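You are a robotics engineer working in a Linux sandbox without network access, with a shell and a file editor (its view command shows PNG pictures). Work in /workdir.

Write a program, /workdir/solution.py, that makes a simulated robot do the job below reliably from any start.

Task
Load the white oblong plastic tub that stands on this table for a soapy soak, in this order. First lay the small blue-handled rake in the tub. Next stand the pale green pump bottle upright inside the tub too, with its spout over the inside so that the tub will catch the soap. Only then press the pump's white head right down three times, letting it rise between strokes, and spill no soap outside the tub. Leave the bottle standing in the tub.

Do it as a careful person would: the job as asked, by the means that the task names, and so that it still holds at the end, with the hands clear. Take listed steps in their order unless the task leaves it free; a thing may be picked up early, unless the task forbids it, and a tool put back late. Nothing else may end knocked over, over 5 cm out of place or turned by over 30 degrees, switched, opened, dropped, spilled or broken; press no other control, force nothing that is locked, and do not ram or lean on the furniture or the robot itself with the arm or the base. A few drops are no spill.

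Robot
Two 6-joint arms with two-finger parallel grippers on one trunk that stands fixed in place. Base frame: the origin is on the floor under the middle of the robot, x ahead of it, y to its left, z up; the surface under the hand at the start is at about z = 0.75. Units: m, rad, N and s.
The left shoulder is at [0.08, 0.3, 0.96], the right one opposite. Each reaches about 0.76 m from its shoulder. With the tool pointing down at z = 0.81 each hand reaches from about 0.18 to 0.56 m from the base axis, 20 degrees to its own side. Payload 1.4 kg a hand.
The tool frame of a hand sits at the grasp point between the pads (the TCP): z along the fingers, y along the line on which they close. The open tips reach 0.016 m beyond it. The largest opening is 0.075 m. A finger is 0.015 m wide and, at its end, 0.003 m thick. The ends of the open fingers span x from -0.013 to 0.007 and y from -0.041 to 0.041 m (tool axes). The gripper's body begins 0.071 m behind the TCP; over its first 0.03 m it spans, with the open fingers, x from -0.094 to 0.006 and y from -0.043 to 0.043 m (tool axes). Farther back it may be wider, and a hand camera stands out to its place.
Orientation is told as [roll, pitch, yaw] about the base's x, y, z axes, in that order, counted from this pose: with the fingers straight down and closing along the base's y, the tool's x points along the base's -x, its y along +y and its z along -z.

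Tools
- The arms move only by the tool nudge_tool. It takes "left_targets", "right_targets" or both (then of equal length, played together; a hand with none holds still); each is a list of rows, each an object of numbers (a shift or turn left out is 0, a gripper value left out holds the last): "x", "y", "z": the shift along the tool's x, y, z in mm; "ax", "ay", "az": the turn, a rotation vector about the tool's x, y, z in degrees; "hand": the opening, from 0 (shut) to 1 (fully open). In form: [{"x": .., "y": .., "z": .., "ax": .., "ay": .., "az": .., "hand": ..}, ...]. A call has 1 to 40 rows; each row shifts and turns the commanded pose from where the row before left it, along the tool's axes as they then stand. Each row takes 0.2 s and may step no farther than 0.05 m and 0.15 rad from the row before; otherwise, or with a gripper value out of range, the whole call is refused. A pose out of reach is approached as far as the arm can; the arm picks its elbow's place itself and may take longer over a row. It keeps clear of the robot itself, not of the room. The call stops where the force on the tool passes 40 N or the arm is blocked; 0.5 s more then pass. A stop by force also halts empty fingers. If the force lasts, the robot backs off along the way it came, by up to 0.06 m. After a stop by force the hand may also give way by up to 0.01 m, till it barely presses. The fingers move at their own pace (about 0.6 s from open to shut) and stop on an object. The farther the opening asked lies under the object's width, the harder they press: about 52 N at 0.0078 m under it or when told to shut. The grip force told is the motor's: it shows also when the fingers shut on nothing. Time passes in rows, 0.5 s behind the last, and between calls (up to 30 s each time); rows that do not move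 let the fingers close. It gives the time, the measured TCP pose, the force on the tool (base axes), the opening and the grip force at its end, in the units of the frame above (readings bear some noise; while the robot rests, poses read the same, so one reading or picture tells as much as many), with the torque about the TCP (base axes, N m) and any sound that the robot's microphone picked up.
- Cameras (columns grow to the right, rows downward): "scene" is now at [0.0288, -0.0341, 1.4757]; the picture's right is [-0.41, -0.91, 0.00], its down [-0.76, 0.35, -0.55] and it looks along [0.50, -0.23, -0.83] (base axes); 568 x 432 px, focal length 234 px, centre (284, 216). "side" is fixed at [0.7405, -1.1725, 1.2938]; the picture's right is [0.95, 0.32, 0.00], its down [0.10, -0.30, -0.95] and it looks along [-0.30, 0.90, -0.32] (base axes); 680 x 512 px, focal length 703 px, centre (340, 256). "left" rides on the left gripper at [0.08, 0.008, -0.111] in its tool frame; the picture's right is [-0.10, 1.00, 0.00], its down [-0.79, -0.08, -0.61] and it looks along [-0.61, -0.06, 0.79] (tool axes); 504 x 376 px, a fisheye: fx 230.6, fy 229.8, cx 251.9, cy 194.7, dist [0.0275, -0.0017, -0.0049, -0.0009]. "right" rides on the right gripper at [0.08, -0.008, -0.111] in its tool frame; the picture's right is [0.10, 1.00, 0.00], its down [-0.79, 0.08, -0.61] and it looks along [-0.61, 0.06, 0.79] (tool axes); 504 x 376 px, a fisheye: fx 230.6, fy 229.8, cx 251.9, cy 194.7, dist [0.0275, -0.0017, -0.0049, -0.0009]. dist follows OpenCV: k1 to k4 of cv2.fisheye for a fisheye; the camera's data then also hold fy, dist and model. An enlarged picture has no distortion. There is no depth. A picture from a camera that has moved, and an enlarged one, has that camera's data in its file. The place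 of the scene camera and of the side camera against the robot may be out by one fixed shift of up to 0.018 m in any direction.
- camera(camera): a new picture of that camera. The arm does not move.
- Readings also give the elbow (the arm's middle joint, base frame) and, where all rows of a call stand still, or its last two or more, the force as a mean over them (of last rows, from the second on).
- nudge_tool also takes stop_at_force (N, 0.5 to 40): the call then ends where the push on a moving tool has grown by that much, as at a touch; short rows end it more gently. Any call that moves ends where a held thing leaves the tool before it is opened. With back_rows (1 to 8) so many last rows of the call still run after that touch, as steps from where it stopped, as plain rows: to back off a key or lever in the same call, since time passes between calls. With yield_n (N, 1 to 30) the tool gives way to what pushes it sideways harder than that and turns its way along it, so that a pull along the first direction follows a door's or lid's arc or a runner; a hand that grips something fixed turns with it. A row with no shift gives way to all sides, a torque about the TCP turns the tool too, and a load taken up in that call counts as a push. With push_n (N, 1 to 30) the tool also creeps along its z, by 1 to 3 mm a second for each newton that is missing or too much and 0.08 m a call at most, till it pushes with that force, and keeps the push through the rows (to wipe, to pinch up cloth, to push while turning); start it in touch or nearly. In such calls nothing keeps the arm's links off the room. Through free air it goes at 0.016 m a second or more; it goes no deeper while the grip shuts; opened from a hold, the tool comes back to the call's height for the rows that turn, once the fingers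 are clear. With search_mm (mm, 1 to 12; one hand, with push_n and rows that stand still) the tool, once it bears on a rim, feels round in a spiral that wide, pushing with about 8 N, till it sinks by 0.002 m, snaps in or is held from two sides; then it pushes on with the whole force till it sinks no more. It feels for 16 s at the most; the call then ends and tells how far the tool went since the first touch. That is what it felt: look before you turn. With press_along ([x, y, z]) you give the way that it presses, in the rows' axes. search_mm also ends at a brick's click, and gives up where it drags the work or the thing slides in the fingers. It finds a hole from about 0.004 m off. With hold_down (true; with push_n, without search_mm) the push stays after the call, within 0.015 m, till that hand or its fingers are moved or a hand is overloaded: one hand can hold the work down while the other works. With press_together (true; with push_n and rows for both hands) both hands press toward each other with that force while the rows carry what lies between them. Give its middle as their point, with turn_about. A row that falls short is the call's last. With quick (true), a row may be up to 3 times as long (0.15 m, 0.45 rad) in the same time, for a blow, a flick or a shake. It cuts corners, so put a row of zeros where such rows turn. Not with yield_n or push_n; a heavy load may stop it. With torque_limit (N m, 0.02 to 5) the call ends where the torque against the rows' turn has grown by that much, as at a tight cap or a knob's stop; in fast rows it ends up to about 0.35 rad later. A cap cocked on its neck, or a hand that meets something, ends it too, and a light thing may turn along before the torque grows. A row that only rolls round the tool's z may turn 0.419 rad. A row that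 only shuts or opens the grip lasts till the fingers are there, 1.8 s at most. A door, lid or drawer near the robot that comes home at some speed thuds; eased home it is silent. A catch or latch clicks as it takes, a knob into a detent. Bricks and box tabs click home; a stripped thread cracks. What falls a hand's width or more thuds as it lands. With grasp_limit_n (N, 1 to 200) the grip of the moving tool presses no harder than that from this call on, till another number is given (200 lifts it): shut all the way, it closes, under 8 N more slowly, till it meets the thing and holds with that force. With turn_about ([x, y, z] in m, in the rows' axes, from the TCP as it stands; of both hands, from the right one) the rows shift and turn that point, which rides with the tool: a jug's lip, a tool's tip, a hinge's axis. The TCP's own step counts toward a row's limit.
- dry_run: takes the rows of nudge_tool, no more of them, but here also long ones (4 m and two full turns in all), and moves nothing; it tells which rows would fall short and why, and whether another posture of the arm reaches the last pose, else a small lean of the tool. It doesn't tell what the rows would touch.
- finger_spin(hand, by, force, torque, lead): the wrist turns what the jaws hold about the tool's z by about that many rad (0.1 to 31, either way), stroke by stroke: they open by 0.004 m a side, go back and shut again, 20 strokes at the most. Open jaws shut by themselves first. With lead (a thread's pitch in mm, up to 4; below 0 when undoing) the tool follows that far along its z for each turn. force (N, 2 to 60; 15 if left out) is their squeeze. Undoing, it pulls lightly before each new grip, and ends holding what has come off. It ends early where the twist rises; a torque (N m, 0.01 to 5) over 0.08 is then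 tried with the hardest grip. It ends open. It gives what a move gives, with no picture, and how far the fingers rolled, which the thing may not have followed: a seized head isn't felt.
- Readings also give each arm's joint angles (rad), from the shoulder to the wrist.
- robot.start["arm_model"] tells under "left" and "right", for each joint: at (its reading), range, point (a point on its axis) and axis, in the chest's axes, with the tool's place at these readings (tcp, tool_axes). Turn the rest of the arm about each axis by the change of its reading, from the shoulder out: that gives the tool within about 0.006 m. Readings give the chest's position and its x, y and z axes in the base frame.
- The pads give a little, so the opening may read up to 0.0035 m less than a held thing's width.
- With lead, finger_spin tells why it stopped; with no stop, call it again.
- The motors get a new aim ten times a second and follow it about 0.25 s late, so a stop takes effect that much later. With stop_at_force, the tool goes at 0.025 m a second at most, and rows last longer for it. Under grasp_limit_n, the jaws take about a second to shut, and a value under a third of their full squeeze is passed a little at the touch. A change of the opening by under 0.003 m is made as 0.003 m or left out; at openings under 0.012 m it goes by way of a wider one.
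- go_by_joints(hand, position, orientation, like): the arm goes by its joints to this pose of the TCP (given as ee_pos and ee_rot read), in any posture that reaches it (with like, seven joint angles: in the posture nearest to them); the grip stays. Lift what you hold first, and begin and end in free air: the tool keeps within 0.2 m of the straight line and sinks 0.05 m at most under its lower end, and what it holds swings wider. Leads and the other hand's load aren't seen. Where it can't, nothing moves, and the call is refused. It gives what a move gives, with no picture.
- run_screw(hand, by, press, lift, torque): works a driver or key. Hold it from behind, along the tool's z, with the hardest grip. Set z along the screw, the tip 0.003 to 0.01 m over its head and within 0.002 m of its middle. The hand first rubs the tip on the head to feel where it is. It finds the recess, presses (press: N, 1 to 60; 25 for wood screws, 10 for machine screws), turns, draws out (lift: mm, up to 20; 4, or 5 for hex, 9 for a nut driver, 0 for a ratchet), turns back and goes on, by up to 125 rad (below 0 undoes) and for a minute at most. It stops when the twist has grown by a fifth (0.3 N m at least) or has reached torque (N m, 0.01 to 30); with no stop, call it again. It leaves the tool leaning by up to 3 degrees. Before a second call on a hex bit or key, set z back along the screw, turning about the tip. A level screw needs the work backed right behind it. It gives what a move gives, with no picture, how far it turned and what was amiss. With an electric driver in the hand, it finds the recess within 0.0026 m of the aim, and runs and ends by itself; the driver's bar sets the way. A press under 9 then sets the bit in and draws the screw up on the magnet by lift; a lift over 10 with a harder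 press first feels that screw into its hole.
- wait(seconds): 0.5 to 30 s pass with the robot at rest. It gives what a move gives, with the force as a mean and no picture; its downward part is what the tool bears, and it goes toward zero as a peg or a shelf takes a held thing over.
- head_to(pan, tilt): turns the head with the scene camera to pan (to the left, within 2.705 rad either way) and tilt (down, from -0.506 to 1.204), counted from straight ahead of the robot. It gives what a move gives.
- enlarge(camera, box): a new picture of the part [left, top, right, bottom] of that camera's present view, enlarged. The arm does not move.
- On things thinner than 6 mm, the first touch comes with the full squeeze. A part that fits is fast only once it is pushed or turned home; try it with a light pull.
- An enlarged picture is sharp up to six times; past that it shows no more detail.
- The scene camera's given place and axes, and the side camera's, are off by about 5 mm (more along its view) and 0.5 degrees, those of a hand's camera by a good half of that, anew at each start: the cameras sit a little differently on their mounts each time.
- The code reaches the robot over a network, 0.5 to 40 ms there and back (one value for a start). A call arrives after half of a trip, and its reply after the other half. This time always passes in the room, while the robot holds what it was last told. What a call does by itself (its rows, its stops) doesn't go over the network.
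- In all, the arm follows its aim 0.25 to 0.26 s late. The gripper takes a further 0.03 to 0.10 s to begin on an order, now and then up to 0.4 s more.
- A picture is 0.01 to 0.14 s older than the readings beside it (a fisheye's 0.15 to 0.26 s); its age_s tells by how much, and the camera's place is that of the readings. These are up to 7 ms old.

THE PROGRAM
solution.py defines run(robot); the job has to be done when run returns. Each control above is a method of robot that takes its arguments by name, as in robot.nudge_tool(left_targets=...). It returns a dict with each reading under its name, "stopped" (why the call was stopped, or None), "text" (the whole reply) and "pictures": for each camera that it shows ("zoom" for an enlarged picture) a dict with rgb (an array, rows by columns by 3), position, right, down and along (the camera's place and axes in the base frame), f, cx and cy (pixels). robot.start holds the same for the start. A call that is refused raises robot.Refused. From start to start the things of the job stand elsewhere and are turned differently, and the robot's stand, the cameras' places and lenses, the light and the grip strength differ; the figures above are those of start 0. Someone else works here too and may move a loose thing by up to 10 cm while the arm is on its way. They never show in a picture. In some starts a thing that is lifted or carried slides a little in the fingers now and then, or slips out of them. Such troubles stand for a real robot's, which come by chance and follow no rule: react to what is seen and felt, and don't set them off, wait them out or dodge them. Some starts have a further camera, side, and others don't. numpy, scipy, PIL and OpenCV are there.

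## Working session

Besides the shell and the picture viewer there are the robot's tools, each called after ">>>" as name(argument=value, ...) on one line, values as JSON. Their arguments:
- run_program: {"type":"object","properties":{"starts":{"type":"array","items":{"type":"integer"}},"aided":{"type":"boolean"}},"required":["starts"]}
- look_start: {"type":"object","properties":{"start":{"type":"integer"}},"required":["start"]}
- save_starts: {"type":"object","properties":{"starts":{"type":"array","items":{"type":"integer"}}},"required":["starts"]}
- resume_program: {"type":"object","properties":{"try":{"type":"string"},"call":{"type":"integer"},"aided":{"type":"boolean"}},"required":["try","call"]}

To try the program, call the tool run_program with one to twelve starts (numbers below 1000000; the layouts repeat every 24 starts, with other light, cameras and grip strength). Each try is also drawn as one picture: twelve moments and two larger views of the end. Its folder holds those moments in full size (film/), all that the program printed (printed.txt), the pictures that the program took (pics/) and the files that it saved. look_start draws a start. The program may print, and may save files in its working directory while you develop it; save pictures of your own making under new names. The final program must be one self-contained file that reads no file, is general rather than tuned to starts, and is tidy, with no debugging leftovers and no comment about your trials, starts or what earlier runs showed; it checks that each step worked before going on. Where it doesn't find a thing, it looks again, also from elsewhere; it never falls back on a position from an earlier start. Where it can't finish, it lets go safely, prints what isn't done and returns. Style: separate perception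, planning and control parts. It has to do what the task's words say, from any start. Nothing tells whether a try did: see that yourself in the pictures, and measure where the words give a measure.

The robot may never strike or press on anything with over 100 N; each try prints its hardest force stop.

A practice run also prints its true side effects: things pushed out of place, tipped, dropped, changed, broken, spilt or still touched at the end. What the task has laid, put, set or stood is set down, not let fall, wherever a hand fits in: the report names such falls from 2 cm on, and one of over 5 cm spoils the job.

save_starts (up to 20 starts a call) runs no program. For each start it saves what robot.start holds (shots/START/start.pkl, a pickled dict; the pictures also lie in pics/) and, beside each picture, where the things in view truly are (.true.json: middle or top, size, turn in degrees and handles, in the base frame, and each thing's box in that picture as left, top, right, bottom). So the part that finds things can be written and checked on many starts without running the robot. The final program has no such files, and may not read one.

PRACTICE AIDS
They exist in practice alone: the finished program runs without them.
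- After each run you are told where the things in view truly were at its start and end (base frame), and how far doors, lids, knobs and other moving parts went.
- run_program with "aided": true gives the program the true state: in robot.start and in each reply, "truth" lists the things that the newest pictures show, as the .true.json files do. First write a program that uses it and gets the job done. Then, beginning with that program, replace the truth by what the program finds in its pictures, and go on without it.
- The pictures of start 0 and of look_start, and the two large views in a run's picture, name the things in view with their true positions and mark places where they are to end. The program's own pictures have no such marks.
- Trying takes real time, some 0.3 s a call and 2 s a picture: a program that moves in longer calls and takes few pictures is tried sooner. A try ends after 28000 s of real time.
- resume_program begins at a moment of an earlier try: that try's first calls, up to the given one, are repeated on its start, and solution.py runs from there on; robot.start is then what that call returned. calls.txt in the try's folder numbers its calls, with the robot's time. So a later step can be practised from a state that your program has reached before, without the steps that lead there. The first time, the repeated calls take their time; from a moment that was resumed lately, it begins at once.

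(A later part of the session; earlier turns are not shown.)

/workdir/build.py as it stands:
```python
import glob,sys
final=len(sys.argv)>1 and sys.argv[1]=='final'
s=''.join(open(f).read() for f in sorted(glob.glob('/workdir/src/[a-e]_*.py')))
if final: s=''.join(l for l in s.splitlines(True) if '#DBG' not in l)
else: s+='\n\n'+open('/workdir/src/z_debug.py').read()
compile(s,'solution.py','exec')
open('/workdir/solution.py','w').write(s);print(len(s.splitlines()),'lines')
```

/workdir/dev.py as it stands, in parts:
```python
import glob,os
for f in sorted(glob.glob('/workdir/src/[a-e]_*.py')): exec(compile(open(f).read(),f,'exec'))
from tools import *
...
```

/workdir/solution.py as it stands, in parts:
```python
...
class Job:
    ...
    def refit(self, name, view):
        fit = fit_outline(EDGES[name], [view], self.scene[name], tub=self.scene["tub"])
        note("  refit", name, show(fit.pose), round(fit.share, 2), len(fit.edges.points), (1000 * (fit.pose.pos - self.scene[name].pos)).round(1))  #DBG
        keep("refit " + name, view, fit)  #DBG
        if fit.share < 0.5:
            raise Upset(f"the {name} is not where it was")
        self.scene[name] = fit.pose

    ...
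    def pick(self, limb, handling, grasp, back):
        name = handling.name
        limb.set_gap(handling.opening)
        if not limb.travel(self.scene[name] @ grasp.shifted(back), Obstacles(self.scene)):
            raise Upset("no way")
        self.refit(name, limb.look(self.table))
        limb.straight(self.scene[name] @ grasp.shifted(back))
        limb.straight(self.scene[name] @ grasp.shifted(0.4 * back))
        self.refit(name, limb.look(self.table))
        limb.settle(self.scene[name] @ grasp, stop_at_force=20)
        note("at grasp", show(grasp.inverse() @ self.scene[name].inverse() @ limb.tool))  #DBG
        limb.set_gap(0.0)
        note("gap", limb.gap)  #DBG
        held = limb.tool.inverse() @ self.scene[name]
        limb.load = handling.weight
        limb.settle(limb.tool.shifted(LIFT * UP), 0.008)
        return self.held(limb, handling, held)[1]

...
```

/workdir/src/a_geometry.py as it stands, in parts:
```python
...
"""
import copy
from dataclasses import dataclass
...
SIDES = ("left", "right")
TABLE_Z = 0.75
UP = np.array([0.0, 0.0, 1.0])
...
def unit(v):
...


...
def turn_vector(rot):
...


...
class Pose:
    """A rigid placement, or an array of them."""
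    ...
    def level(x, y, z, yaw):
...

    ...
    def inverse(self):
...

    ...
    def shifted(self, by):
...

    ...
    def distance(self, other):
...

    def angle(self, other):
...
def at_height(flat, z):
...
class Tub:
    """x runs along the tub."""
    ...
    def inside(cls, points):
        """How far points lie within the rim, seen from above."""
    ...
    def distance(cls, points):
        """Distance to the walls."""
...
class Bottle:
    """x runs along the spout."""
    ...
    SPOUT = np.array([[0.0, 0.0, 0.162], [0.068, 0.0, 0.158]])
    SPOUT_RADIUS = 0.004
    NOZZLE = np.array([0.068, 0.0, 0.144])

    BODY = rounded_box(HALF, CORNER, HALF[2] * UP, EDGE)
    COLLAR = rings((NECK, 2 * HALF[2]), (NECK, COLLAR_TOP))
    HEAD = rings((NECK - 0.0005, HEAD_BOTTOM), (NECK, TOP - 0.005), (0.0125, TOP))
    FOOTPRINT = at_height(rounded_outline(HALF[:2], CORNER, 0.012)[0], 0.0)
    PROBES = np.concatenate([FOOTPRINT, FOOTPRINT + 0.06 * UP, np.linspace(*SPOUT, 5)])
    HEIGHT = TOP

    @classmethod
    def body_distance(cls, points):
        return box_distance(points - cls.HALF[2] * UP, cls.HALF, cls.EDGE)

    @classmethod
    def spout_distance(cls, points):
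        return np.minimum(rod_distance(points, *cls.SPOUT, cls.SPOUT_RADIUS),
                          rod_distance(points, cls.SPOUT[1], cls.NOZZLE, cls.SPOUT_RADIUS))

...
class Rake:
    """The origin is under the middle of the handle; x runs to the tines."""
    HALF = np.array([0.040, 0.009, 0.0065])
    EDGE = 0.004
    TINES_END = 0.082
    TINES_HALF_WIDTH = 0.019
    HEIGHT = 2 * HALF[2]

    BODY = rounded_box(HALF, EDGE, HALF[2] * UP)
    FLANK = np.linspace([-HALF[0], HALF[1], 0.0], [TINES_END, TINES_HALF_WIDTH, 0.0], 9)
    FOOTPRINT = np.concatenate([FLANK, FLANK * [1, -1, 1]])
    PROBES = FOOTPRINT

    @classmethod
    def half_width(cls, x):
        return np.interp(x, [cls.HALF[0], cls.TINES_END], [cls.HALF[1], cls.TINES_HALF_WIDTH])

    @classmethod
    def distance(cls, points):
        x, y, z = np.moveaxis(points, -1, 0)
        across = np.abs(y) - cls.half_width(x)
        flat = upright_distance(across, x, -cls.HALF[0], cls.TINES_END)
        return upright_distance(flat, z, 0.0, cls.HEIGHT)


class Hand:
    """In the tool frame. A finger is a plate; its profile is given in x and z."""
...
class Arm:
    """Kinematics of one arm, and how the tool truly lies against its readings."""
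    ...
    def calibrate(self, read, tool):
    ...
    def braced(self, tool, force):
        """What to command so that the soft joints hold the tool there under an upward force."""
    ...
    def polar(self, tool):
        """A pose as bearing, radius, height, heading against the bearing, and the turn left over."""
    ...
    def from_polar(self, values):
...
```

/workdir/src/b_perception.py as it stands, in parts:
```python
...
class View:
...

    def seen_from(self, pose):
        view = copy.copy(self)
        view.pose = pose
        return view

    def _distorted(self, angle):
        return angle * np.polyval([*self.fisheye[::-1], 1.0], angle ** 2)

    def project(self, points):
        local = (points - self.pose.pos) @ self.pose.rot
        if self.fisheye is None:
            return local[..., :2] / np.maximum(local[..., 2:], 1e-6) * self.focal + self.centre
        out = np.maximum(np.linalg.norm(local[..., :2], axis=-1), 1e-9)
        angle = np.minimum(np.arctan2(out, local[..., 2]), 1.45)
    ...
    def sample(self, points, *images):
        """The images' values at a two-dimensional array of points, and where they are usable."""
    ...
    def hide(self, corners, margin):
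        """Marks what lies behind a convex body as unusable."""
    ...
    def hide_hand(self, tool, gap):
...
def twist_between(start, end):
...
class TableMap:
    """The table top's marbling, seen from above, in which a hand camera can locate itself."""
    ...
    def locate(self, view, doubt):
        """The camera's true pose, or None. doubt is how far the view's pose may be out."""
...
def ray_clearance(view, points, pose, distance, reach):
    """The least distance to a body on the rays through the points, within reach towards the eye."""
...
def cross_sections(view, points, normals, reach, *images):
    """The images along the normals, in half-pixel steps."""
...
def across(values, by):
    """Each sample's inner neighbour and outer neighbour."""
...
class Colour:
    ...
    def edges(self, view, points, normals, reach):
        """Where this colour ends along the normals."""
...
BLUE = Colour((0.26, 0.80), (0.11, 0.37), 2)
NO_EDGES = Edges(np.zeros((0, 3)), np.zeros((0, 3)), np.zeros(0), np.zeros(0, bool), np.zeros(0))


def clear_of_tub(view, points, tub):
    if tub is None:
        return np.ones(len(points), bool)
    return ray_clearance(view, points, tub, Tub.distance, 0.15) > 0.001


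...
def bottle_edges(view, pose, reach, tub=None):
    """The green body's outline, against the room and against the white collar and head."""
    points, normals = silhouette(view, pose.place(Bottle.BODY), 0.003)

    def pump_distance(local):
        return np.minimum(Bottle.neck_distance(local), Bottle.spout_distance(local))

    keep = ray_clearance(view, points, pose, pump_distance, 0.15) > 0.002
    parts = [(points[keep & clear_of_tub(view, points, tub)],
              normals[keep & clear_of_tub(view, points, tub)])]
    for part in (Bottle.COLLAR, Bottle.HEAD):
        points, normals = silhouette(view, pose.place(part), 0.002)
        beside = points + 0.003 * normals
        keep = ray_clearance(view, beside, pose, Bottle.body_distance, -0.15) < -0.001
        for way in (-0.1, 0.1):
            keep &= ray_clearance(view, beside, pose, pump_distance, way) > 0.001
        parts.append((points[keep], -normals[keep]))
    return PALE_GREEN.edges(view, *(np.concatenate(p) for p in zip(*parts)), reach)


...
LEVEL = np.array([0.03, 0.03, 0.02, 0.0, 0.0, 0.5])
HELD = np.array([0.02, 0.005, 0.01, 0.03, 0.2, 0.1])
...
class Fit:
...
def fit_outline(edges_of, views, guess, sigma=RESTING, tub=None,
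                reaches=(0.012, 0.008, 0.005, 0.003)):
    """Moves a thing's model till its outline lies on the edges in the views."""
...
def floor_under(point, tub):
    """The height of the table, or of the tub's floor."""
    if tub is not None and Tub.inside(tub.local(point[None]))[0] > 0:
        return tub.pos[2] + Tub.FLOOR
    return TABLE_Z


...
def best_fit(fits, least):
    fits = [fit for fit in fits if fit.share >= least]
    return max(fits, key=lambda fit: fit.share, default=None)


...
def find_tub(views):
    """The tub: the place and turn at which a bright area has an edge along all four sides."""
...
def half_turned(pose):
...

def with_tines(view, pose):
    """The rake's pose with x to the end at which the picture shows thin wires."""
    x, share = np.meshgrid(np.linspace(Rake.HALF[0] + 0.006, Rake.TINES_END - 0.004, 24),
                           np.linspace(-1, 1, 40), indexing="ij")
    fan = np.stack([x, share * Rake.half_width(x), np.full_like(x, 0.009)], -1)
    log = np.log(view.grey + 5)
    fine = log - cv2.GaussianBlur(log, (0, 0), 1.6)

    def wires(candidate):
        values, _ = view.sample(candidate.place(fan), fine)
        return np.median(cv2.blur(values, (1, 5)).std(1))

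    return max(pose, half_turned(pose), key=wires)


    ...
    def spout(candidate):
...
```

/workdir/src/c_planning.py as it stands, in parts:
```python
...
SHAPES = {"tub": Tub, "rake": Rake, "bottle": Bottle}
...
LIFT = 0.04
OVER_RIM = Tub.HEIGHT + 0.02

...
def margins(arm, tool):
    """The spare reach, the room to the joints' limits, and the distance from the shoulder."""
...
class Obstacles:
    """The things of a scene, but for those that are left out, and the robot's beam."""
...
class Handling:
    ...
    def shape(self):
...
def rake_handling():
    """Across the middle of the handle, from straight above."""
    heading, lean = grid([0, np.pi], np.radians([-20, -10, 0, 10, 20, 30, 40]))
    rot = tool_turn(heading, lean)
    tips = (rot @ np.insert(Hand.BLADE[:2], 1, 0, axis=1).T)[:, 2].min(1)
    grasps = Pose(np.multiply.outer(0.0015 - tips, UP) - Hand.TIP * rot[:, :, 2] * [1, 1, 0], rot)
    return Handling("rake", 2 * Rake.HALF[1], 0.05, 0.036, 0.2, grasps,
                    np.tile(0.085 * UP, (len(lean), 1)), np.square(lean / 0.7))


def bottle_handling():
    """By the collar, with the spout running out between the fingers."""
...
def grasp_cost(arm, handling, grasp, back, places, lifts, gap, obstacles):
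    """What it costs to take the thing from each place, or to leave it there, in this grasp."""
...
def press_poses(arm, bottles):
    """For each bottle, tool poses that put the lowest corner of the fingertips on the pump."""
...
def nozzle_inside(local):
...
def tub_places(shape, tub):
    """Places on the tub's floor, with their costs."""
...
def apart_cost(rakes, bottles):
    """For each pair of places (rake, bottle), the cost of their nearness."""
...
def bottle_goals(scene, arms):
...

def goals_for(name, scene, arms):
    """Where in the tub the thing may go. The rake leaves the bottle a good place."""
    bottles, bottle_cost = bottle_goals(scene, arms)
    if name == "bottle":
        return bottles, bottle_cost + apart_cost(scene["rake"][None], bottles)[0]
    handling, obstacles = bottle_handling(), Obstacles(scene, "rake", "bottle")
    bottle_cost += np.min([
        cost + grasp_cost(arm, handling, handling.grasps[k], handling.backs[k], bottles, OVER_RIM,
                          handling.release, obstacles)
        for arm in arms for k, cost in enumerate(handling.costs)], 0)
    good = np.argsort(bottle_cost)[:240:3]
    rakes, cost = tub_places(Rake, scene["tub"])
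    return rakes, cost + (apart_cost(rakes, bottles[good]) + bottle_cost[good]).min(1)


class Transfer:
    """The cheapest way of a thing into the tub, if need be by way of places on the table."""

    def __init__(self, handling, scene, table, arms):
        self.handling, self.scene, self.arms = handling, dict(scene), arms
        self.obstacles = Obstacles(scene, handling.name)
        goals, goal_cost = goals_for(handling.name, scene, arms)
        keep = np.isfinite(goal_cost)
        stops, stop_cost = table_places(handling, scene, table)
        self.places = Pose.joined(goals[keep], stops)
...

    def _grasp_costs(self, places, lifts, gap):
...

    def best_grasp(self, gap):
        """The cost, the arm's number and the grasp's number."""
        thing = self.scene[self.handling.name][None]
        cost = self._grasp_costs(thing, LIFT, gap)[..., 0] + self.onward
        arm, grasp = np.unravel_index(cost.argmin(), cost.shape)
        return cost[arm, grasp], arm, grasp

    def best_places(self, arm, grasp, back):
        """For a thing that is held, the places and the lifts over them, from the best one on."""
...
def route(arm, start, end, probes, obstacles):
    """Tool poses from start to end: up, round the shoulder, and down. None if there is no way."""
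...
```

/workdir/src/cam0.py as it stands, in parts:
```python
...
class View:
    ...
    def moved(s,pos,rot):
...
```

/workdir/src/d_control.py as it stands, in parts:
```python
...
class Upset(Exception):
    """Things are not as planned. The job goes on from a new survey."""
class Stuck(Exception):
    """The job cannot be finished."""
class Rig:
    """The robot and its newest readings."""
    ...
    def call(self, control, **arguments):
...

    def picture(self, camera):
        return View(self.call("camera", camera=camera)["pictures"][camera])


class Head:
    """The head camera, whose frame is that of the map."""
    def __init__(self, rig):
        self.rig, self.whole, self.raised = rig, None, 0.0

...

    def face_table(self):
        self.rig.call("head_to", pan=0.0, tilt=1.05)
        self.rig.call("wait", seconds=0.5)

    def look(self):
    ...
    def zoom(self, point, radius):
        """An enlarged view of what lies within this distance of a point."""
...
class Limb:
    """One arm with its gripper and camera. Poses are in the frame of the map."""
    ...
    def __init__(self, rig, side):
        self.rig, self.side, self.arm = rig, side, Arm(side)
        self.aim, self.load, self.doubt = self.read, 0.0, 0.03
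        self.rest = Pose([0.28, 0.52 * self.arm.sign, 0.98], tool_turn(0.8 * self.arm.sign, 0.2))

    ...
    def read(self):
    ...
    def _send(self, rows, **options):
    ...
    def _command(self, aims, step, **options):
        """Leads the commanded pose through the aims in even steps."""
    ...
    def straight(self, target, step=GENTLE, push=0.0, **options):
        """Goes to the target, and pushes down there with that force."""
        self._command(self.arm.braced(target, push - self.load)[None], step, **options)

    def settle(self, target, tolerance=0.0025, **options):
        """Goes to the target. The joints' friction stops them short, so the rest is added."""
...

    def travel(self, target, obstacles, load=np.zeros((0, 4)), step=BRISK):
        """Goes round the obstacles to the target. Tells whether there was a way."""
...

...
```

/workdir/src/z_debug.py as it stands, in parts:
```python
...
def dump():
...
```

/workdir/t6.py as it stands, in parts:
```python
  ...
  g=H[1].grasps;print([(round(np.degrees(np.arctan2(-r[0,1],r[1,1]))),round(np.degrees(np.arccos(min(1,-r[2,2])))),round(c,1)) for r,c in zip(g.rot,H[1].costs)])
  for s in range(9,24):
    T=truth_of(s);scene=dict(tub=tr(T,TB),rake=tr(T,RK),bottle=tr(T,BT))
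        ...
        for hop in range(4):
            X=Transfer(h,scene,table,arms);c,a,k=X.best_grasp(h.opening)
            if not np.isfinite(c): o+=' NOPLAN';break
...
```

View /workdir/v/a.png

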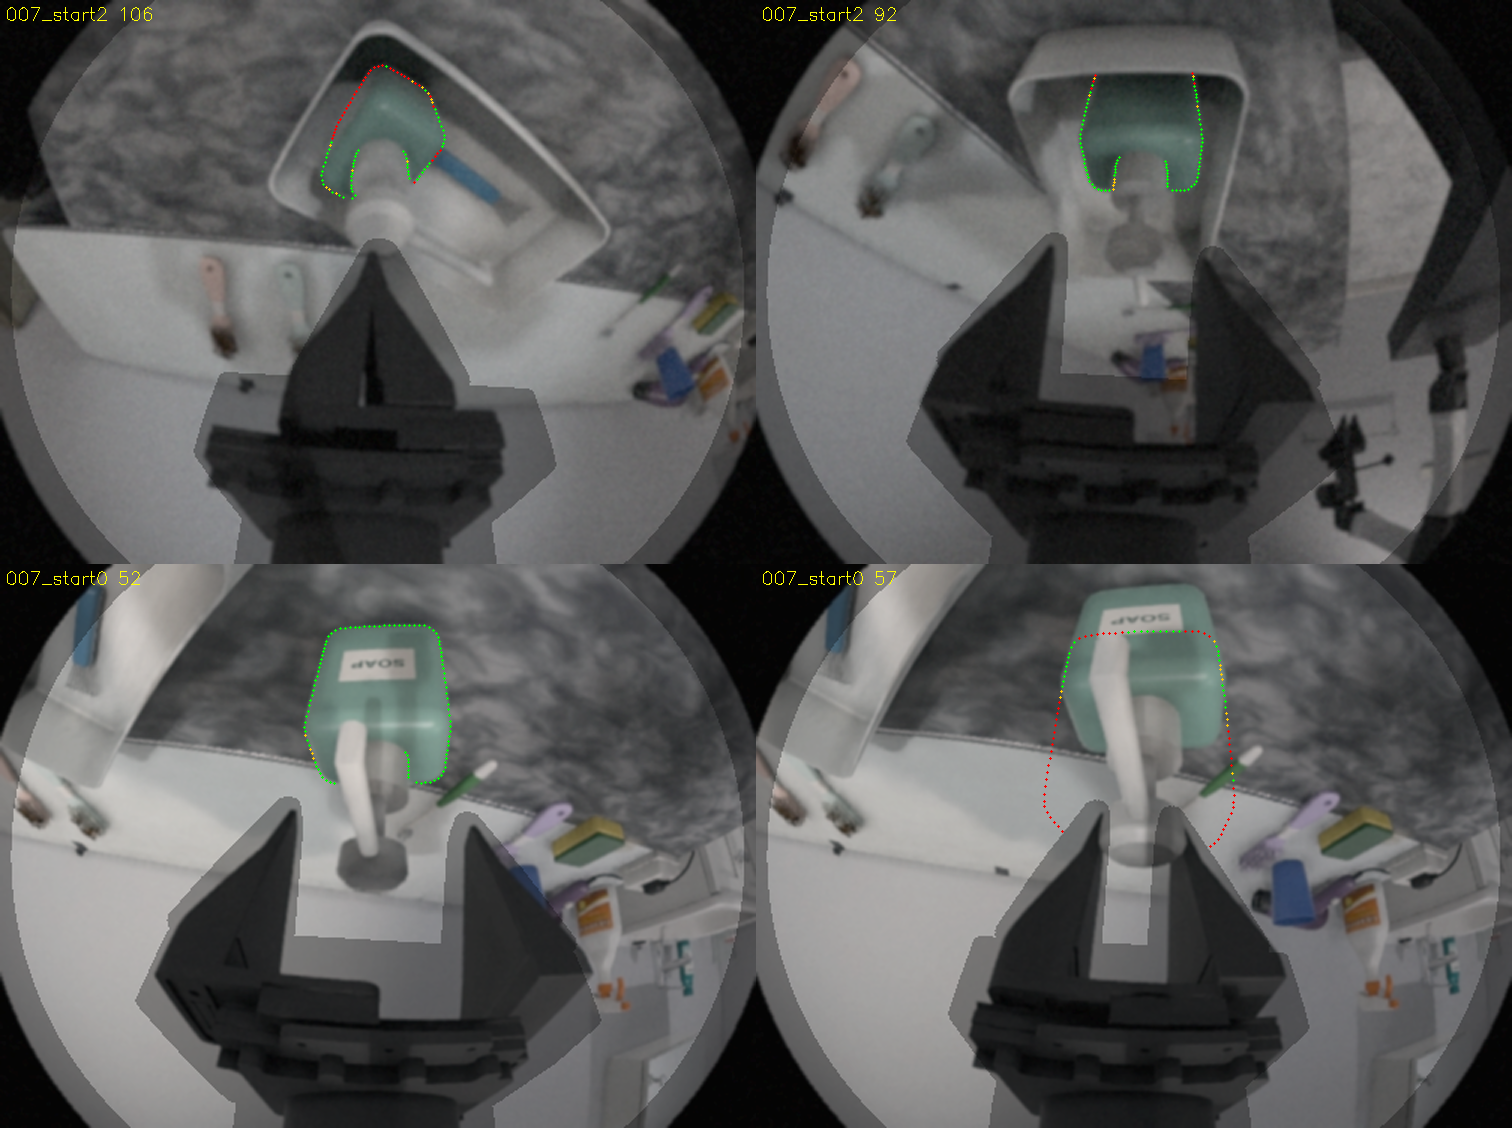

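```bash
cd /workdir && cp -r src src_old1 && python - <<'E'
import re
def sub(f,a,b):
    s=open(f).read(); assert s.count(a)==1,(f,a,s.count(a)); open(f,'w').write(s.replace(a,b))
P='src/b_perception.py'
sub(P,'''    def seen_from(self, pose):
        view = copy.copy(self)
        view.pose = pose
        return view
''','''    def seen_from(self, pose):
        view = copy.copy(self)
        view.pose = pose
        return view

    def without(self, *bodies):
        """The view with what lies behind these convex bodies marked as unusable."""
        view = copy.copy(self)
        view.usable = self.usable.copy()
        for corners in bodies:
            view.hide(corners, 4)
        return view
''')
sub(P,'''    keep = ray_clearance(view, points, pose, pump_distance, 0.15) > 0.002
    parts = [(points[keep & clear_of_tub(view, points, tub)],
              normals[keep & clear_of_tub(view, points, tub)])]
''','''    keep = ray_clearance(view, points, pose, pump_distance, 0.15) > 0.002
    keep &= clear_of_tub(view, points, tub)
    if lies_in(tub, pose.pos):
        keep &= points[:, 2] > tub.pos[2] + GREEN_GLOW
    parts = [(points[keep], normals[keep])]
''')
sub(P,'''def clear_of_tub(view, points, tub):''','''def lies_in(tub, point):
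    return tub is not None and Tub.inside(tub.local(point[None]))[0] > 0


def clear_of_tub(view, points, tub):''')
sub(P,'''NO_EDGES = ''','''GREEN_GLOW = 0.045  # Up to this height the tub takes on the colour of a bottle that stands in it.
NO_EDGES = ''')
sub(P,'''    if tub is not None and Tub.inside(tub.local(point[None]))[0] > 0:
        return tub.pos[2] + Tub.FLOOR
    return TABLE_Z
''','''    return TABLE_Z + (Tub.FLOOR if lies_in(tub, point) else 0.0)
''')
s=open(P).read()
i=s.index('def with_tines')
s=s[:i]+'''def tines_evidence(view, pose):
    """How clearly the picture shows thin wires where this pose of the rake has its tines."""
    x, share = np.meshgrid(np.linspace(Rake.HALF[0] + 0.006, Rake.TINES_END - 0.004, 24),
                           np.linspace(-1, 1, 40), indexing="ij")
    fan = np.stack([x, share * Rake.half_width(x), np.full_like(x, 0.009)], -1)
    log = np.log(view.grey + 5)
    values, _ = view.sample(pose.place(fan), log - cv2.GaussianBlur(log, (0, 0), 1.6))
    return np.median(cv2.blur(values, (1, 5)).std(1))


def spout_evidence(view, pose):
    """How clearly the picture shows two edges where this pose of the bottle has its spout."""
    a, b = pose.place(Bottle.SPOUT)
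    points = a + np.linspace(0.35, 0.95, 16)[:, None] * (b - a)
    normals = unit(np.cross(points - view.pose.pos, b - a))
    offsets, _, grey = cross_sections(view, points, normals, 0.008, np.log(view.grey + 5))
    slope = np.abs(np.median(np.subtract(*across(grey, 2)), 0))
    return sum(np.sqrt(slope[np.abs(offsets - k * Bottle.SPOUT_RADIUS) < 0.0025].max())
               for k in (-1, 1))


EDGES = {"tub": tub_edges, "rake": rake_edges, "bottle": bottle_edges}
FINDERS = {"tub": lambda view, tub: find_tub([view]), "rake": find_rake, "bottle": find_bottle}
EVIDENCE = {"rake": tines_evidence, "bottle": spout_evidence}


def right_way_round(name, view, pose):
    """The pose or its half turn, whichever the picture bears out."""
    note("    way", name, show(pose), [round(float(EVIDENCE[name](view, p)), 3) for p in (pose, half_turned(pose))])  #DBG
    return max(pose, half_turned(pose), key=lambda candidate: EVIDENCE[name](view, candidate))


def same_way_round(pose, known):
    """The pose or its half turn, whichever is nearer to the known one."""
    return min(pose, half_turned(pose), key=known.angle)


def fit_held(name, view, expected, tub):
    """A thing in the fingers, where it is expected or slid down from there."""
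    fits = []
    for slide in (0.0, 0.012, 0.024, 0.036, 0.048):
        fits.append(fit_outline(EDGES[name], [view], expected.shifted(-slide * UP), HELD, tub))
        if fits[-1].share > 0.8:
            break
    return best_fit(fits, 0.5)
'''
open(P,'w').write(s)

C='src/c_planning.py'
sub(C,'np.radians([-20, -10, 0, 10, 20, 30, 40])','np.radians([-20, -10, 0, 10, 20, 30])')
sub(C,'np.tile(0.085 * UP, (len(lean), 1)), np.square(lean / 0.7))','np.tile(0.085 * UP, (len(lean), 1)), np.square(lean / 0.42))')
sub(C,'OVER_RIM = Tub.HEIGHT + 0.02','OVER_RIM = Tub.HEIGHT + 0.025')
s=open(C).read()
i=s.index('def goals_for'); j=s.index('class Transfer')
s=s[:i]+'''def goals_for(name, scene, arms):
    """Where in the tub the thing may go. The rake leaves the bottle a good place."""
    bottles, bottle_cost = bottle_goals(scene, arms)
    if name == "bottle":
        return bottles, bottle_cost + apart_cost(scene["rake"][None], bottles)[0]
    rakes, rake_cost = tub_places(Rake, scene["tub"])
    if lies_in(scene["tub"], scene["bottle"].pos):
        return rakes, rake_cost + apart_cost(rakes, scene["bottle"][None])[:, 0]
    handling, obstacles = bottle_handling(), Obstacles(scene, "rake", "bottle")
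    bottle_cost += np.min([
        cost + grasp_cost(arm, handling, handling.grasps[k], handling.backs[k], bottles, OVER_RIM,
                          handling.release, obstacles)
        for arm in arms for k, cost in enumerate(handling.costs)], 0)
    good = np.argsort(bottle_cost)[:240:3]
    return rakes, rake_cost + (apart_cost(rakes, bottles[good]) + bottle_cost[good]).min(1)


'''+s[j:]
s=s.replace('''        self.handling, self.scene, self.arms = handling, dict(scene), arms
''','''        self.handling, self.arms = handling, arms
''').replace('''    def best_grasp(self, gap):
        """The cost, the arm's number and the grasp's number."""
        thing = self.scene[self.handling.name][None]
        cost = self._grasp_costs(thing, LIFT, gap)[..., 0] + self.onward
''','''    def best_grasp(self, thing, gap):
        """The cost, the arm's number and the grasp's number."""
        cost = self._grasp_costs(thing[None], LIFT, gap)[..., 0] + self.onward
''')
open(C,'w').write(s)

D='src/d_control.py'
s=open(D).read()
s=s.replace('''    def face_table(self):
        self.rig.call("head_to", pan=0.0, tilt=1.05)
        self.rig.call("wait", seconds=0.5)
''','''    def face(self, pan):
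        if pan != self.pan:
            self.rig.call("head_to", pan=pan, tilt=1.05)
            self.rig.wait(0.5)
            self.pan = pan
''').replace('self.rig, self.whole, self.raised = rig, None, 0.0','self.rig, self.pan, self.whole, self.raised = rig, None, None, 0.0')
s=s.replace('''    def picture(self, camera):''','''    def wait(self, seconds):
        self.call("wait", seconds=seconds)

    def picture(self, camera):''')
i=s.index('    def travel(')
s=s[:i]+'''    def _check_aim(self):
        """In free air the tool rests near its aim. Where it doesn't, the robot has changed the aim."""
        resting = self.arm.braced(self.tool, -self.weight)
        if self.aim.distance(resting) > 0.014 or self.aim.angle(resting) > 0.055:
            note("  resync", (1000 * (self.aim.pos - resting.pos)).round(1), np.degrees(self.aim.angle(resting)).round(1))  #DBG
            self.aim = resting

    def follow(self, way, step=BRISK):
        self._check_aim()
        self._command(self.arm.braced(way[1:], -self.weight), step)

    def feel_down(self, target):
        """Sinks along the upright through the target till something bears the tool."""
        height, aside, least_lag = self.tool.pos[2], np.zeros(3), np.inf
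        while height > target.pos[2] - 0.035:
            height -= np.clip((height - target.pos[2]) / 2, 0.005, 0.02)
            self.straight(Pose([*target.pos[:2], height], target.rot).shifted(aside), self.CREEP)
            miss, lag = target.pos - self.tool.pos, self.tool.pos[2] - height
            least_lag = min(least_lag, lag)
            note("    sink", (1000 * miss).round(1), round(1000 * lag, 1), self.force)  #DBG
            if lag - least_lag > (0.007 if miss[2] > -0.008 else 0.016):
                break
            if lag - least_lag < 0.004:
                aside += 0.6 * miss * [1, 1, 0]

    def press(self, top, stroke):
        """Pushes down from the top, harder till it goes no deeper. Tells whether it met a stop."""
        for push in (14.0, 19.0, 24.0, 29.0):
            before = self.tool.pos[2]
            self.straight(top.shifted(-stroke * UP), self.CREEP, push)
            note("press", push, (1000 * (self.tool.pos - top.pos)).round(1), self.force)  #DBG
            if self.tool.distance(top) > stroke + 0.014:
                return False
            if before - self.tool.pos[2] < 0.0015:
                return True
        return False

    def set_gap(self, gap):
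        self._send([{"hand": float(gap / Hand.OPENING)}, {"x": 0.0}])

    def look(self, table, *hidden):
        """A view of the hand's camera, and whether it has found itself and calibrated the arm."""
        self._check_aim()
        view = self.rig.picture(self.side)
        view.hide_hand(self.read, self.gap)
        mount = self.read.inverse() @ view.pose
        camera = table.locate(view.seen_from(self.tool @ mount).without(*hidden), self.doubt)
        if camera is not None:
            self.arm.calibrate(self.read, camera @ mount.inverse())
            self.doubt = 0.02
        note("look", self.side, camera is not None, getattr(table, "debug", None), "tool", show(self.tool))  #DBG
        note("  error", (1000 * self.arm.error.pos).round(1), np.degrees(turn_vector(self.arm.error.rot)).round(1))  #DBG
        return view.seen_from(self.tool @ mount), camera is not None
'''
s=s.replace('self.aim, self.load, self.doubt','self.aim, self.weight, self.doubt').replace('push - self.load','push - self.weight')
open(D,'w').write(s)

G='src/a_geometry.py'
sub(G,'''    PROBES = np.concatenate([FOOTPRINT, FOOTPRINT + 0.06 * UP, np.linspace(*SPOUT, 5)])
    HEIGHT = TOP
''','''    PROBES = np.concatenate([FOOTPRINT, FOOTPRINT + 0.06 * UP, np.linspace(*SPOUT, 5)])
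    HULL = np.concatenate([FOOTPRINT[::2], FOOTPRINT[::2] + 0.1 * UP, HEAD[28:56:5]])
    HEIGHT = TOP
''')
sub(G,'''    PROBES = FOOTPRINT

''','''    PROBES = FOOTPRINT
    HULL = np.concatenate([FOOTPRINT[::2], FOOTPRINT[::2] + HEIGHT * UP])

''')
E
cat > src/e_job.py <<'E'


# ======================================================================================
# Keeping track of the things
# ======================================================================================

class World:
    """The map of the table, and the poses of the things that rest on it."""

    def __init__(self, head):
        self.head, self.table, self.scene = head, None, {}

    def in_tub(self, name):
        return name in self.scene and lies_in(self.scene.get("tub"), self.scene[name].pos)

    def put(self, name, pose):
        """Notes a thing's pose. What lies in the tub goes with it."""
        if name == "tub" and name in self.scene:
            pose = same_way_round(pose, self.scene[name])
            for other in [other for other in EVIDENCE if self.in_tub(other)]:
                self.scene[other] = pose @ self.scene[name].inverse() @ self.scene[other]
        self.scene[name] = pose

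    def sighted(self, name, pose, view):
        """Notes a found thing. Which way it points is judged anew only if it has moved."""
        known = self.scene.get(name)
        if known and known.distance(pose) < 0.02 and known.angle(same_way_round(pose, known)) < 0.3:
            right_way_round(name, view, same_way_round(pose, known))  #DBG
            self.put(name, same_way_round(pose, known))
        else:
            self.put(name, right_way_round(name, view, pose))

    def _find_tub(self):
        """Views of the table and the tub in them, from the first way of facing that shows it."""
        for pan in (0.0, 0.3, -0.3):
            self.head.face(pan)
            whole = self.head.look()
            halves = [self.head.zoom(np.array([0.42, y, TABLE_Z]), 0.26) for y in (0.2, -0.17)]
            tub = find_tub(halves)
            if tub is not None:
                return [whole, *halves], tub.pose
        raise Upset("the tub is not in sight")

    def survey(self, names, remap):
        """Finds the tub and the named things with the head. Returns the names of those missing."""
        views, tub = self._find_tub()
        close = self.head.zoom(tub.pos + 0.04 * UP, 0.18)
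        tub = fit_outline(tub_edges, [close], tub, LEVEL).pose
        if self.table is None:
            self.head.raised = TABLE_Z - tub.pos[2]
            close, *views = [view.seen_from(view.pose.shifted(self.head.raised * UP))
                             for view in (close, *views)]
        tub = fit_outline(tub_edges, [close], Pose.level(*tub.pos[:2], TABLE_Z, tub.yaw)).pose
        self.put("tub", tub)
        if remap:
            self.table = TableMap(views)
        missing = []
        for name in names:
            fit = best_fit([FINDERS[name](half, tub) for half in views[1:]], 0.5)
            if fit is None:
                missing.append(name)
                keep("missing " + name, views[1], None); keep("missing " + name, views[2], None)  #DBG
                continue
            close = self.head.zoom(fit.pose.pos + SHAPES[name].HEIGHT / 2 * UP, 0.13)
            keep("survey " + name, close, fit_outline(EDGES[name], [close], fit.pose, tub=tub))  #DBG
            self.sighted(name, fit_outline(EDGES[name], [close], fit.pose, tub=tub).pose, close)
        note("survey", {k: show(v) for k, v in self.scene.items()}, "missing", missing)  #DBG
        return missing

    def compare(self, view, located, needed):
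        """Refits the needed things in a hand's view, and makes sure that no other one has moved."""
        for name in sorted(self.scene, key=lambda name: name != "tub"):
            known, tub = self.scene[name], self.scene["tub"]
            clear = view
            if name != "bottle" and "bottle" in self.scene:
                clear = view.without(self.scene["bottle"].place(Bottle.HULL))
            fit = fit_outline(EDGES[name], [clear], known, tub=tub)
            note("  refit" if name in needed else "    other", name, show(fit.pose), round(fit.share, 2), len(fit.edges.points), (1000 * (fit.pose.pos - known.pos)).round(1))  #DBG
            if name in needed or fit.share < 0.5: keep("refit " + name, clear, fit)  #DBG
            if fit.share >= 0.5:
                if name in needed:
                    self.put(name, fit.pose)
                continue
            if name in needed or located and len(fit.edges.points) > 30:
                found = FINDERS[name](clear, tub)
                note("    sought", name, found and (show(found.pose), round(found.share, 2)))  #DBG
                if found and found.share > 0.6 and found.pose.distance(known) > 0.025:
                    self.put(name, found.pose)
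                    raise Upset(f"the {name} has moved")
            if name in needed:
                raise Upset(f"the {name} is not where it was")


class Load:
    """A thing in a hand."""

    def __init__(self, limb, handling, thing, back):
        self.limb, self.handling, self.back = limb, handling, back
        self.name, self.shape = handling.name, handling.shape
        self.grasp = self.first_grasp = thing.inverse() @ limb.tool
        self.seen = True

    @property
    def pose(self):
        return self.limb.tool @ self.grasp.inverse()

    @property
    def gone(self):
        return self.limb.gap < 0.004

    @property
    def loose(self):
        return not self.seen or self.grasp.distance(self.first_grasp) > 0.012

    def refit(self, view, tub):
        fit = fit_held(self.name, view, self.pose, tub)
        self.seen = fit is not None
        note("  held", fit and (show(fit.pose), round(fit.share, 2), len(fit.edges.points), (twist_between(self.pose, fit.pose) * [1000, 1000, 1000, 57, 57, 57]).round(1)), "gap", self.limb.gap)  #DBG
        keep("held", view, fit)  #DBG
        if self.seen:
            self.grasp = fit.pose.inverse() @ self.limb.tool


# ======================================================================================
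# The job
# ======================================================================================

class Job:
    ROUNDS = 24
    STROKES = 3

    def __init__(self, robot):
        self.rig = Rig(robot)
        self.limbs = [Limb(self.rig, side) for side in SIDES]
        self.arms = [limb.arm for limb in self.limbs]
        self.world = World(Head(self.rig))
        self.scene = self.world.scene
        self.handlings = {"rake": rake_handling(), "bottle": bottle_handling()}
        self.load = None
        self.set_down = set()
        self.strokes = 0

    # ---- What is done

    def rake_laid(self):
        return "rake" in self.set_down and self.world.in_tub("rake")

    def bottle_stood(self):
        return ("bottle" in self.set_down and self.world.in_tub("bottle")
                and nozzle_inside(self.scene["tub"].inverse() @ self.scene["bottle"]) > 0.018)

    def steps_left(self):
        done = {"lay the rake in the tub": self.rake_laid(),
                "stand the bottle in the tub": self.bottle_stood(),
                f"press the pump ({self.strokes} of 3 strokes made)": self.strokes == self.STROKES}
        return [step for step in done if not done[step]]

    # ---- Moving and looking

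    def loaded(self, limb):
        return self.load is not None and self.load.limb is limb

    def way_to(self, limb, target):
        probes = Hand.probes(limb.gap)
        if self.loaded(limb):
            probes = np.concatenate([probes, at_height(self.load.grasp.local(self.load.shape.PROBES), 0)])
        return route(limb.arm, limb.tool, target, probes, Obstacles(self.scene))

    def follow(self, limb, way):
        limb.follow(way, 0.02 if self.loaded(limb) else limb.BRISK)

    def check_grip(self):
        if self.load is not None and self.load.gone:
            name, self.load.limb.weight, self.load = self.load.name, 0.0, None
            raise Upset(f"the {name} has slipped out of the fingers")

    def watch(self, limb, *needed):
        """Looks with the hand's camera at what it carries and at the things that rest."""
        self.check_grip()
        if self.loaded(limb):
            view, located = limb.look(self.world.table, self.load.pose.place(self.load.shape.HULL))
            self.load.refit(view, self.scene["tub"])
            view = view.without(self.load.pose.place(self.load.shape.HULL))
        else:
            view, located = limb.look(self.world.table)
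        self.world.compare(view, located, needed)
        return view

    def go(self, limb, goal, *needed):
        """Leads the hand round the things to goal(), and looks about after each leg of the way."""
        for _ in range(8):
            way = self.way_to(limb, goal())
            if way is None:
                raise Upset(f"the {limb.side} hand finds no way")
            leg = first_leg(way, 0.2 if self.loaded(limb) else np.inf)
            self.follow(limb, leg)
            if len(leg) == len(way):
                return self.watch(limb, *needed)
            self.watch(limb)
        raise Upset(f"the {limb.side} hand does not arrive")

    def park(self, limb):
        """Takes the hand out of the head's view. What it holds stays upright and over the table."""
        for _ in range(3):
            targets = aside(limb.arm, self.load.pose, self.load.grasp) if self.loaded(limb) else [limb.rest]
            for target in targets:
                if limb.tool.distance(target) < 0.04:
                    return
                way = self.way_to(limb, target)
                if way is not None:
                    return self.follow(limb, way)
            limb.straight(limb.tool.shifted(0.04 * UP))
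        raise Stuck(f"the {limb.side} hand finds no way back")

    def search(self, name):
        """Looks for a thing from above with the free hands. Tells whether one has found it."""
        for limb in [limb for limb in self.limbs if not self.loaded(limb)]:
            for target in lookouts(limb.arm):
                way = self.way_to(limb, target)
                if way is None:
                    continue
                self.follow(limb, way)
                view, _ = limb.look(self.world.table)
                fit = FINDERS[name](view, self.scene["tub"])
                keep("search " + name, view, fit)  #DBG
                if fit is not None:
                    self.world.sighted(name, fit.pose, view)
                    return True
            self.park(limb)
        return False

    def survey(self):
        """Clears the view and finds all the things that rest."""
        self.rig.wait(0.5)
        self.check_grip()
        for limb in self.limbs:
            self.park(limb)
        names = [name for name in ("bottle", "rake") if self.load is None or name != self.load.name]
        for name in self.world.survey(names, remap=self.load is None):
            if name == "rake" and self.rake_laid():
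                continue  # The tub's wall or the bottle hides it from the head.
            self.scene.pop(name, None)
            if not self.search(name):
                raise Stuck(f"the {name} is nowhere to be seen")
            for limb in self.limbs:
                self.park(limb)

    # ---- Moving things

    def pick(self, limb, handling, grasp, back):
        name = handling.name

        def short_of_grasp(share):
            return self.scene[name] @ grasp.shifted(share * back)

        limb.set_gap(handling.opening)
        view = self.go(limb, lambda: short_of_grasp(1.0), name)
        right_way_round(name, view, self.scene[name])  #DBG
        limb.straight(short_of_grasp(1.0))
        limb.straight(short_of_grasp(0.4))
        self.watch(limb, name)
        limb.settle(short_of_grasp(0.0), stop_at_force=20)
        note("at grasp", show(short_of_grasp(0.0).inverse() @ limb.tool))  #DBG
        limb.set_gap(0.0)
        if abs(limb.gap - handling.width) > 0.005:
            limb.set_gap(handling.opening)
            limb.straight(short_of_grasp(1.0))
            raise Upset(f"the fingers have missed the {name}")
        origin = self.scene.pop(name)
        self.set_down.discard(name)
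        self.load, limb.weight = Load(limb, handling, origin, back), handling.weight
        limb.straight(limb.tool.shifted((LIFT + 0.005) * UP))
        self.watch(limb)
        if self.load.loose:
            self.lower(origin)
            raise Upset(f"the {name} has slid in the fingers")

    def lower(self, place):
        """Sets the load down on a place that is right under it, lets go and backs off."""
        load, limb = self.load, self.load.limb
        if load.pose.pos[2] - place.pos[2] > 0.06:
            limb.straight(place.shifted(0.045 * UP) @ load.grasp)
            self.watch(limb)
        limb.feel_down(place @ load.grasp)
        note("down", show(load.pose), "for", show(place), limb.force)  #DBG
        if load.seen and load.pose.pos[2] - place.pos[2] > 0.012:
            self.watch(limb)
            if load.seen and load.pose.pos[2] - place.pos[2] > 0.012:
                limb.straight(limb.tool.shifted(0.03 * UP))
                raise Upset(f"something is under the {load.name}")
        self.check_grip()
        self.scene[load.name] = Pose.level(*load.pose.pos[:2], place.pos[2], load.pose.yaw)
        limb.weight, self.load = 0.0, None
        limb.set_gap(load.handling.release)
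        limb.straight(self.scene[load.name] @ load.grasp.shifted(load.back))
        if self.world.in_tub(load.name):
            self.set_down.add(load.name)
        self.watch(limb, load.name)

    def deliver(self, transfer):
        """Carries the load to the best place that it can reach, and sets it down."""
        load, limb = self.load, self.load.limb
        places, lifts = transfer.best_places(limb.arm, load.grasp, load.back)
        for place, lift in zip(places[:20], lifts):
            if self.way_to(limb, place.shifted(lift * UP) @ load.grasp) is not None:
                break
        else:
            return self.put_aside()
        note("place", show(place), lift)  #DBG
        into_tub = lies_in(self.scene["tub"], place.pos)
        local = self.scene["tub"].inverse() @ place

        def over_place(height):
            return (self.scene["tub"] @ local if into_tub else place).shifted(height * UP)

        self.go(limb, lambda: over_place(lift) @ load.grasp, *["tub"] * into_tub)
        limb.settle(over_place(lift) @ load.grasp, 0.005)
        self.lower(over_place(0.0))

    def put_aside(self):
        """Sets the load down on the table, out of the way."""
        self.park(self.load.limb)
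        pose = self.load.pose
        self.lower(Pose([*pose.pos[:2], TABLE_Z], pose.rot))

    def move(self, name):
        """Takes the thing into the tub, or to a place from where that is within reach."""
        handling = self.handlings[name]
        transfer = Transfer(handling, self.scene, self.world.table, self.arms)
        if self.load is None:
            cost, arm, k = transfer.best_grasp(self.scene[name], handling.opening)
            note("plan", name, cost, arm, k, show(handling.grasps[k]))  #DBG
            if not np.isfinite(cost):
                raise Stuck(f"no hand can bring the {name} into the tub")
            self.pick(self.limbs[arm], handling, handling.grasps[k], handling.backs[k])
        self.deliver(transfer)

    # ---- Pumping

    def pump(self):
        costs = np.array([press_poses(arm, self.scene["bottle"][None])[1][0] for arm in self.arms])
        arm, k = np.unravel_index(costs.argmin(), costs.shape)
        if not np.isfinite(costs.min()):
            self.set_down.discard("bottle")
            raise Upset("the pump is out of reach")
        limb = self.limbs[arm]

        def over_pump(height):
            return press_poses(limb.arm, self.scene["bottle"][None])[0][0, k].shifted(height * UP)

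        limb.set_gap(0.0)
        self.go(limb, lambda: over_pump(0.03), "bottle")
        while self.strokes < self.STROKES:
            for _ in range(3):
                limb.settle(over_pump(0.012), 0.003)
                view = self.watch(limb, "bottle")
                right_way_round("bottle", view, self.scene["bottle"])  #DBG
                note("    risen", spout_evidence(view, self.scene["bottle"].shifted(-0.013 * UP)))  #DBG
                if limb.tool.distance(over_pump(0.012)) < 0.005:
                    break
            if not self.bottle_stood():
                raise Upset("the spout is not over the tub")
            at_stop = limb.press(over_pump(0.0), Bottle.STROKE)
            self.rig.picture(limb.side)  #DBG
            limb.straight(over_pump(0.015))
            if not at_stop:
                raise Upset("the fingers have missed the pump")
            self.strokes += 1
            self.rig.wait(1.0)
        limb.straight(over_pump(0.035))

    # ---- The whole job

    def work(self):
        for limb in self.limbs:
            limb.straight(limb.tool.shifted(0.09 * UP), limb.BRISK)
        for _ in range(self.ROUNDS):
            try:
                self.survey()
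                if self.load is not None:
                    self.move(self.load.name)
                elif not self.rake_laid():
                    self.move("rake")
                elif not self.bottle_stood():
                    self.move("bottle")
                elif self.strokes < self.STROKES:
                    self.pump()
                else:
                    return
            except Upset as upset:
                note("UPSET", upset)  #DBG
                print(f"Looking again: {upset}.")
        raise Stuck("too much has gone amiss")

    def let_go(self):
        """Sets down what a hand still holds, and takes the hands away."""
        with contextlib.suppress(Upset, Stuck):
            if self.load is not None:
                self.put_aside()
        for limb in self.limbs:
            with contextlib.suppress(Upset, Stuck):
                self.park(limb)


def run(robot):
    job = Job(robot)
    try:
        job.work()
        print("Done: rake and bottle are in the tub, and the pump was pressed three times.")
    except (Upset, Stuck) as reason:
        job.let_go()
        print(f"Stopped: {reason}. Not done: {'; '.join(job.steps_left()) or 'the last check'}.")
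    finally:  #DBG
        dump()  #DBG
E
cat >> src/c_planning.py <<'E'


def first_leg(way, longest):
    """The part of a way up to the next look, which comes at the latest shortly before its end."""
    gone = np.concatenate([[0], np.cumsum(way[1:].distance(way[:-1]))])
    if gone[-1] < 0.18:
        return way
    return way[:np.searchsorted(gone, min(longest, gone[-1] - 0.11)) + 1]


def aside(arm, thing, grasp):
    """Tool poses that hold a thing over the arm's own end of the table."""
    tool = Pose([*thing.pos[:2], TABLE_Z + OVER_RIM], thing.rot) @ grasp
    values = np.tile(arm.polar(tool), (4, 1))
    values[:, 0], values[:, 1] = 0.5 * arm.sign, [0.40, 0.37, 0.43, 0.34]
    return arm.from_polar(values)


def lookouts(arm):
    """Tool poses from which the hand's camera sees the table from above."""
    return arm.from_polar(np.array([[bearing * arm.sign, 0.37, 0.97, 0.0, 0.0, -0.15, 0.0]
                                    for bearing in (0.1, -0.35, -0.75)]))
E
sed -i 's/^import copy$/import contextlib\nimport copy/' src/a_geometry.py
sed -i 's/fits = \[fit for fit in fits if fit.share >= least\]/fits = [fit for fit in fits if fit is not None and fit.share >= least]/' src/b_perception.py
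sed -i "s/sorted(glob.glob('\/workdir\/src\/\[a-e\]_\*.py')): exec/sorted(glob.glob('\/workdir\/src\/[a-e]_*.py')): exec/" dev.py
cat >> dev.py <<'E'
def note(*a): pass
def keep(*a): pass
show=ps
E
sed -i 's/X.best_grasp(h.opening)/X.best_grasp(scene[h.name],h.opening)/; s/range(9,24)/range(0,24)/' t6.py
python build.py && python t6.py | tail -24; python - <<'E'
from dev import *
for a in (Arm('left'),Arm('right')):
    print(margins(a,lookouts(a)), lookouts(a).pos)
E
```

```text
1817 lines
0: rL c2.4 l0 i0 z0.81 rR c0.5 l0 i0 z0.90 bR c2.5 l28 i0 z1.01 noz0.058 room0.012 press5 5.9s
1: rL c2.2 l0 i0 z0.81 rR c0.2 l10 i0 z0.90 bR c1.0 l35 i0 z1.01 noz0.072 room0.027 press5 6.7s
2: rL c2.3 l0 i0 z0.84 rR c0.4 l10 i0 z0.90 bR c0.5 l28 i0 z1.01 noz0.072 room0.027 press5 6.8s
3: rL c2.3 l0 i0 z0.81 rR c0.3 l10 i0 z0.90 bR c1.6 l35 i0 z1.01 noz0.072 room0.027 press5 5.9s
4: rL c2.2 l0 i0 z0.84 rR c0.2 l0 i0 z0.90 bR c0.9 l35 i0 z1.01 noz0.072 room0.015 press5 6.2s
5: rL c2.4 l0 i0 z0.84 rR c0.4 l0 i0 z0.90 bR c1.8 l35 i0 z1.01 noz0.046 room0.012 press5 6.7s
6: rL c2.5 l0 i0 z0.81 rR c0.4 l10 i0 z0.90 bL c2.6 l20 i0 z0.92 bR c0.2 l10 i0 z1.01 noz0.072 room0.027 press5 4.8s
7: rL c2.4 l0 i0 z0.81 rR c0.3 l10 i0 z0.90 bL c2.5 l20 i0 z0.92 bR c0.1 l10 i0 z1.01 noz0.072 room0.027 press5 5.1s
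8: rR c1.2 l20 i0 z0.90 bL c3.5 l35 i0 z0.92 bR c0.4 l20 i0 z1.01 noz0.059 room0.015 press5 3.4s
9: rR c1.6 l20 i0 z0.90 bL c1.2 l35 i0 z1.01 noz0.059 room0.015 press5 3.6s
10: rL c2.4 l0 i0 z0.81 rR c0.4 l10 i0 z0.90 bL c0.8 l35 i0 z1.01 noz0.072 room0.027 press5 6.5s
11: rL c3.6 l0 i0 z0.91 rR c1.8 l20 i0 z0.90 bL c2.6 l20 i0 z0.92 bR c0.4 l20 i0 z1.01 noz0.072 room0.027 press6 4.9s
12: rL c2.8 l10 i0 z0.81 rR c0.2 l0 i0 z0.90 bL c0.8 l28 i0 z1.01 noz0.059 room0.015 press5 5.8s
13: rL c2.3 l10 i0 z0.90 bR c1.2 l35 i0 z1.01 noz0.058 room0.027 press5 3.0s
14: rL c3.1 l10 i0 z0.87 rR c0.5 l0 i0 z0.90 bL c0.7 l28 i0 z1.01 noz0.059 room0.015 press5 6.8s
15: rR c0.6 l10 i0 z0.90 bR c0.8 l35 i0 z1.01 noz0.072 room0.027 press5 2.7s
16: rL c2.2 l0 i0 z0.91 rR c0.2 l0 i0 z0.90 bL c2.4 l10 i0 z0.92 bR c0.2 l10 i0 z1.01 noz0.072 room0.015 press5 5.7s
17: rR c1.7 l30 i0 z0.93 bR c0.5 l28 i0 z1.01 noz0.058 room0.023 press5 4.1s
18: rL c2.4 l10 i0 z0.81 rR c0.2 l0 i0 z0.90 bL c2.4 l10 i0 z0.92 bR c0.2 l10 i0 z1.01 noz0.072 room0.015 press5 6.5s
19: rR c1.6 l10 i0 z0.90 bL c1.8 l35 i0 z1.01 noz0.058 room0.012 press5 3.2s
20: rL c2.3 l0 i0 z0.96 rR c0.4 l10 i0 z0.90 bL c2.2 l10 i0 z0.92 bR c0.1 l10 i0 z1.01 noz0.072 room0.027 press5 5.1s
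21: rL c1.5 l20 i0 z0.97 bL c2.7 l10 i0 z0.92 bR c0.7 l20 i0 z1.01 noz0.059 room0.016 press6 3.6s
22: rL c2.5 l0 i0 z0.81 rR c0.5 l10 i0 z0.90 bR c4.0 l35 i0 z1.02 bR c0.2 l10 i0 z1.01 noz0.058 room0.022 press5 6.3s
23: rL c1.8 l10 i0 z0.97 bL c3.4 l10 i0 z0.92 bR c1.3 l28 i0 z1.01 noz0.059 room0.016 press7 3.5s
(array([0.07747367, 0.07747367, 0.07747367]), array([0.30588013, 0.30588013, 0.30588013]), array([0.37, 0.37, 0.37])) [[0.42815154 0.33693836 0.97      ]
 [0.4075679  0.17312781 0.97      ]
 [0.33072488 0.04779366 0.97      ]]
(array([0.07747367, 0.07747367, 0.07747367]), array([0.30588013, 0.30588013, 0.30588013]), array([0.37, 0.37, 0.37])) [[ 0.42815154 -0.33693836  0.97      ]
 [ 0.4075679  -0.17312781  0.97      ]
 [ 0.33072488 -0.04779366  0.97      ]]
```

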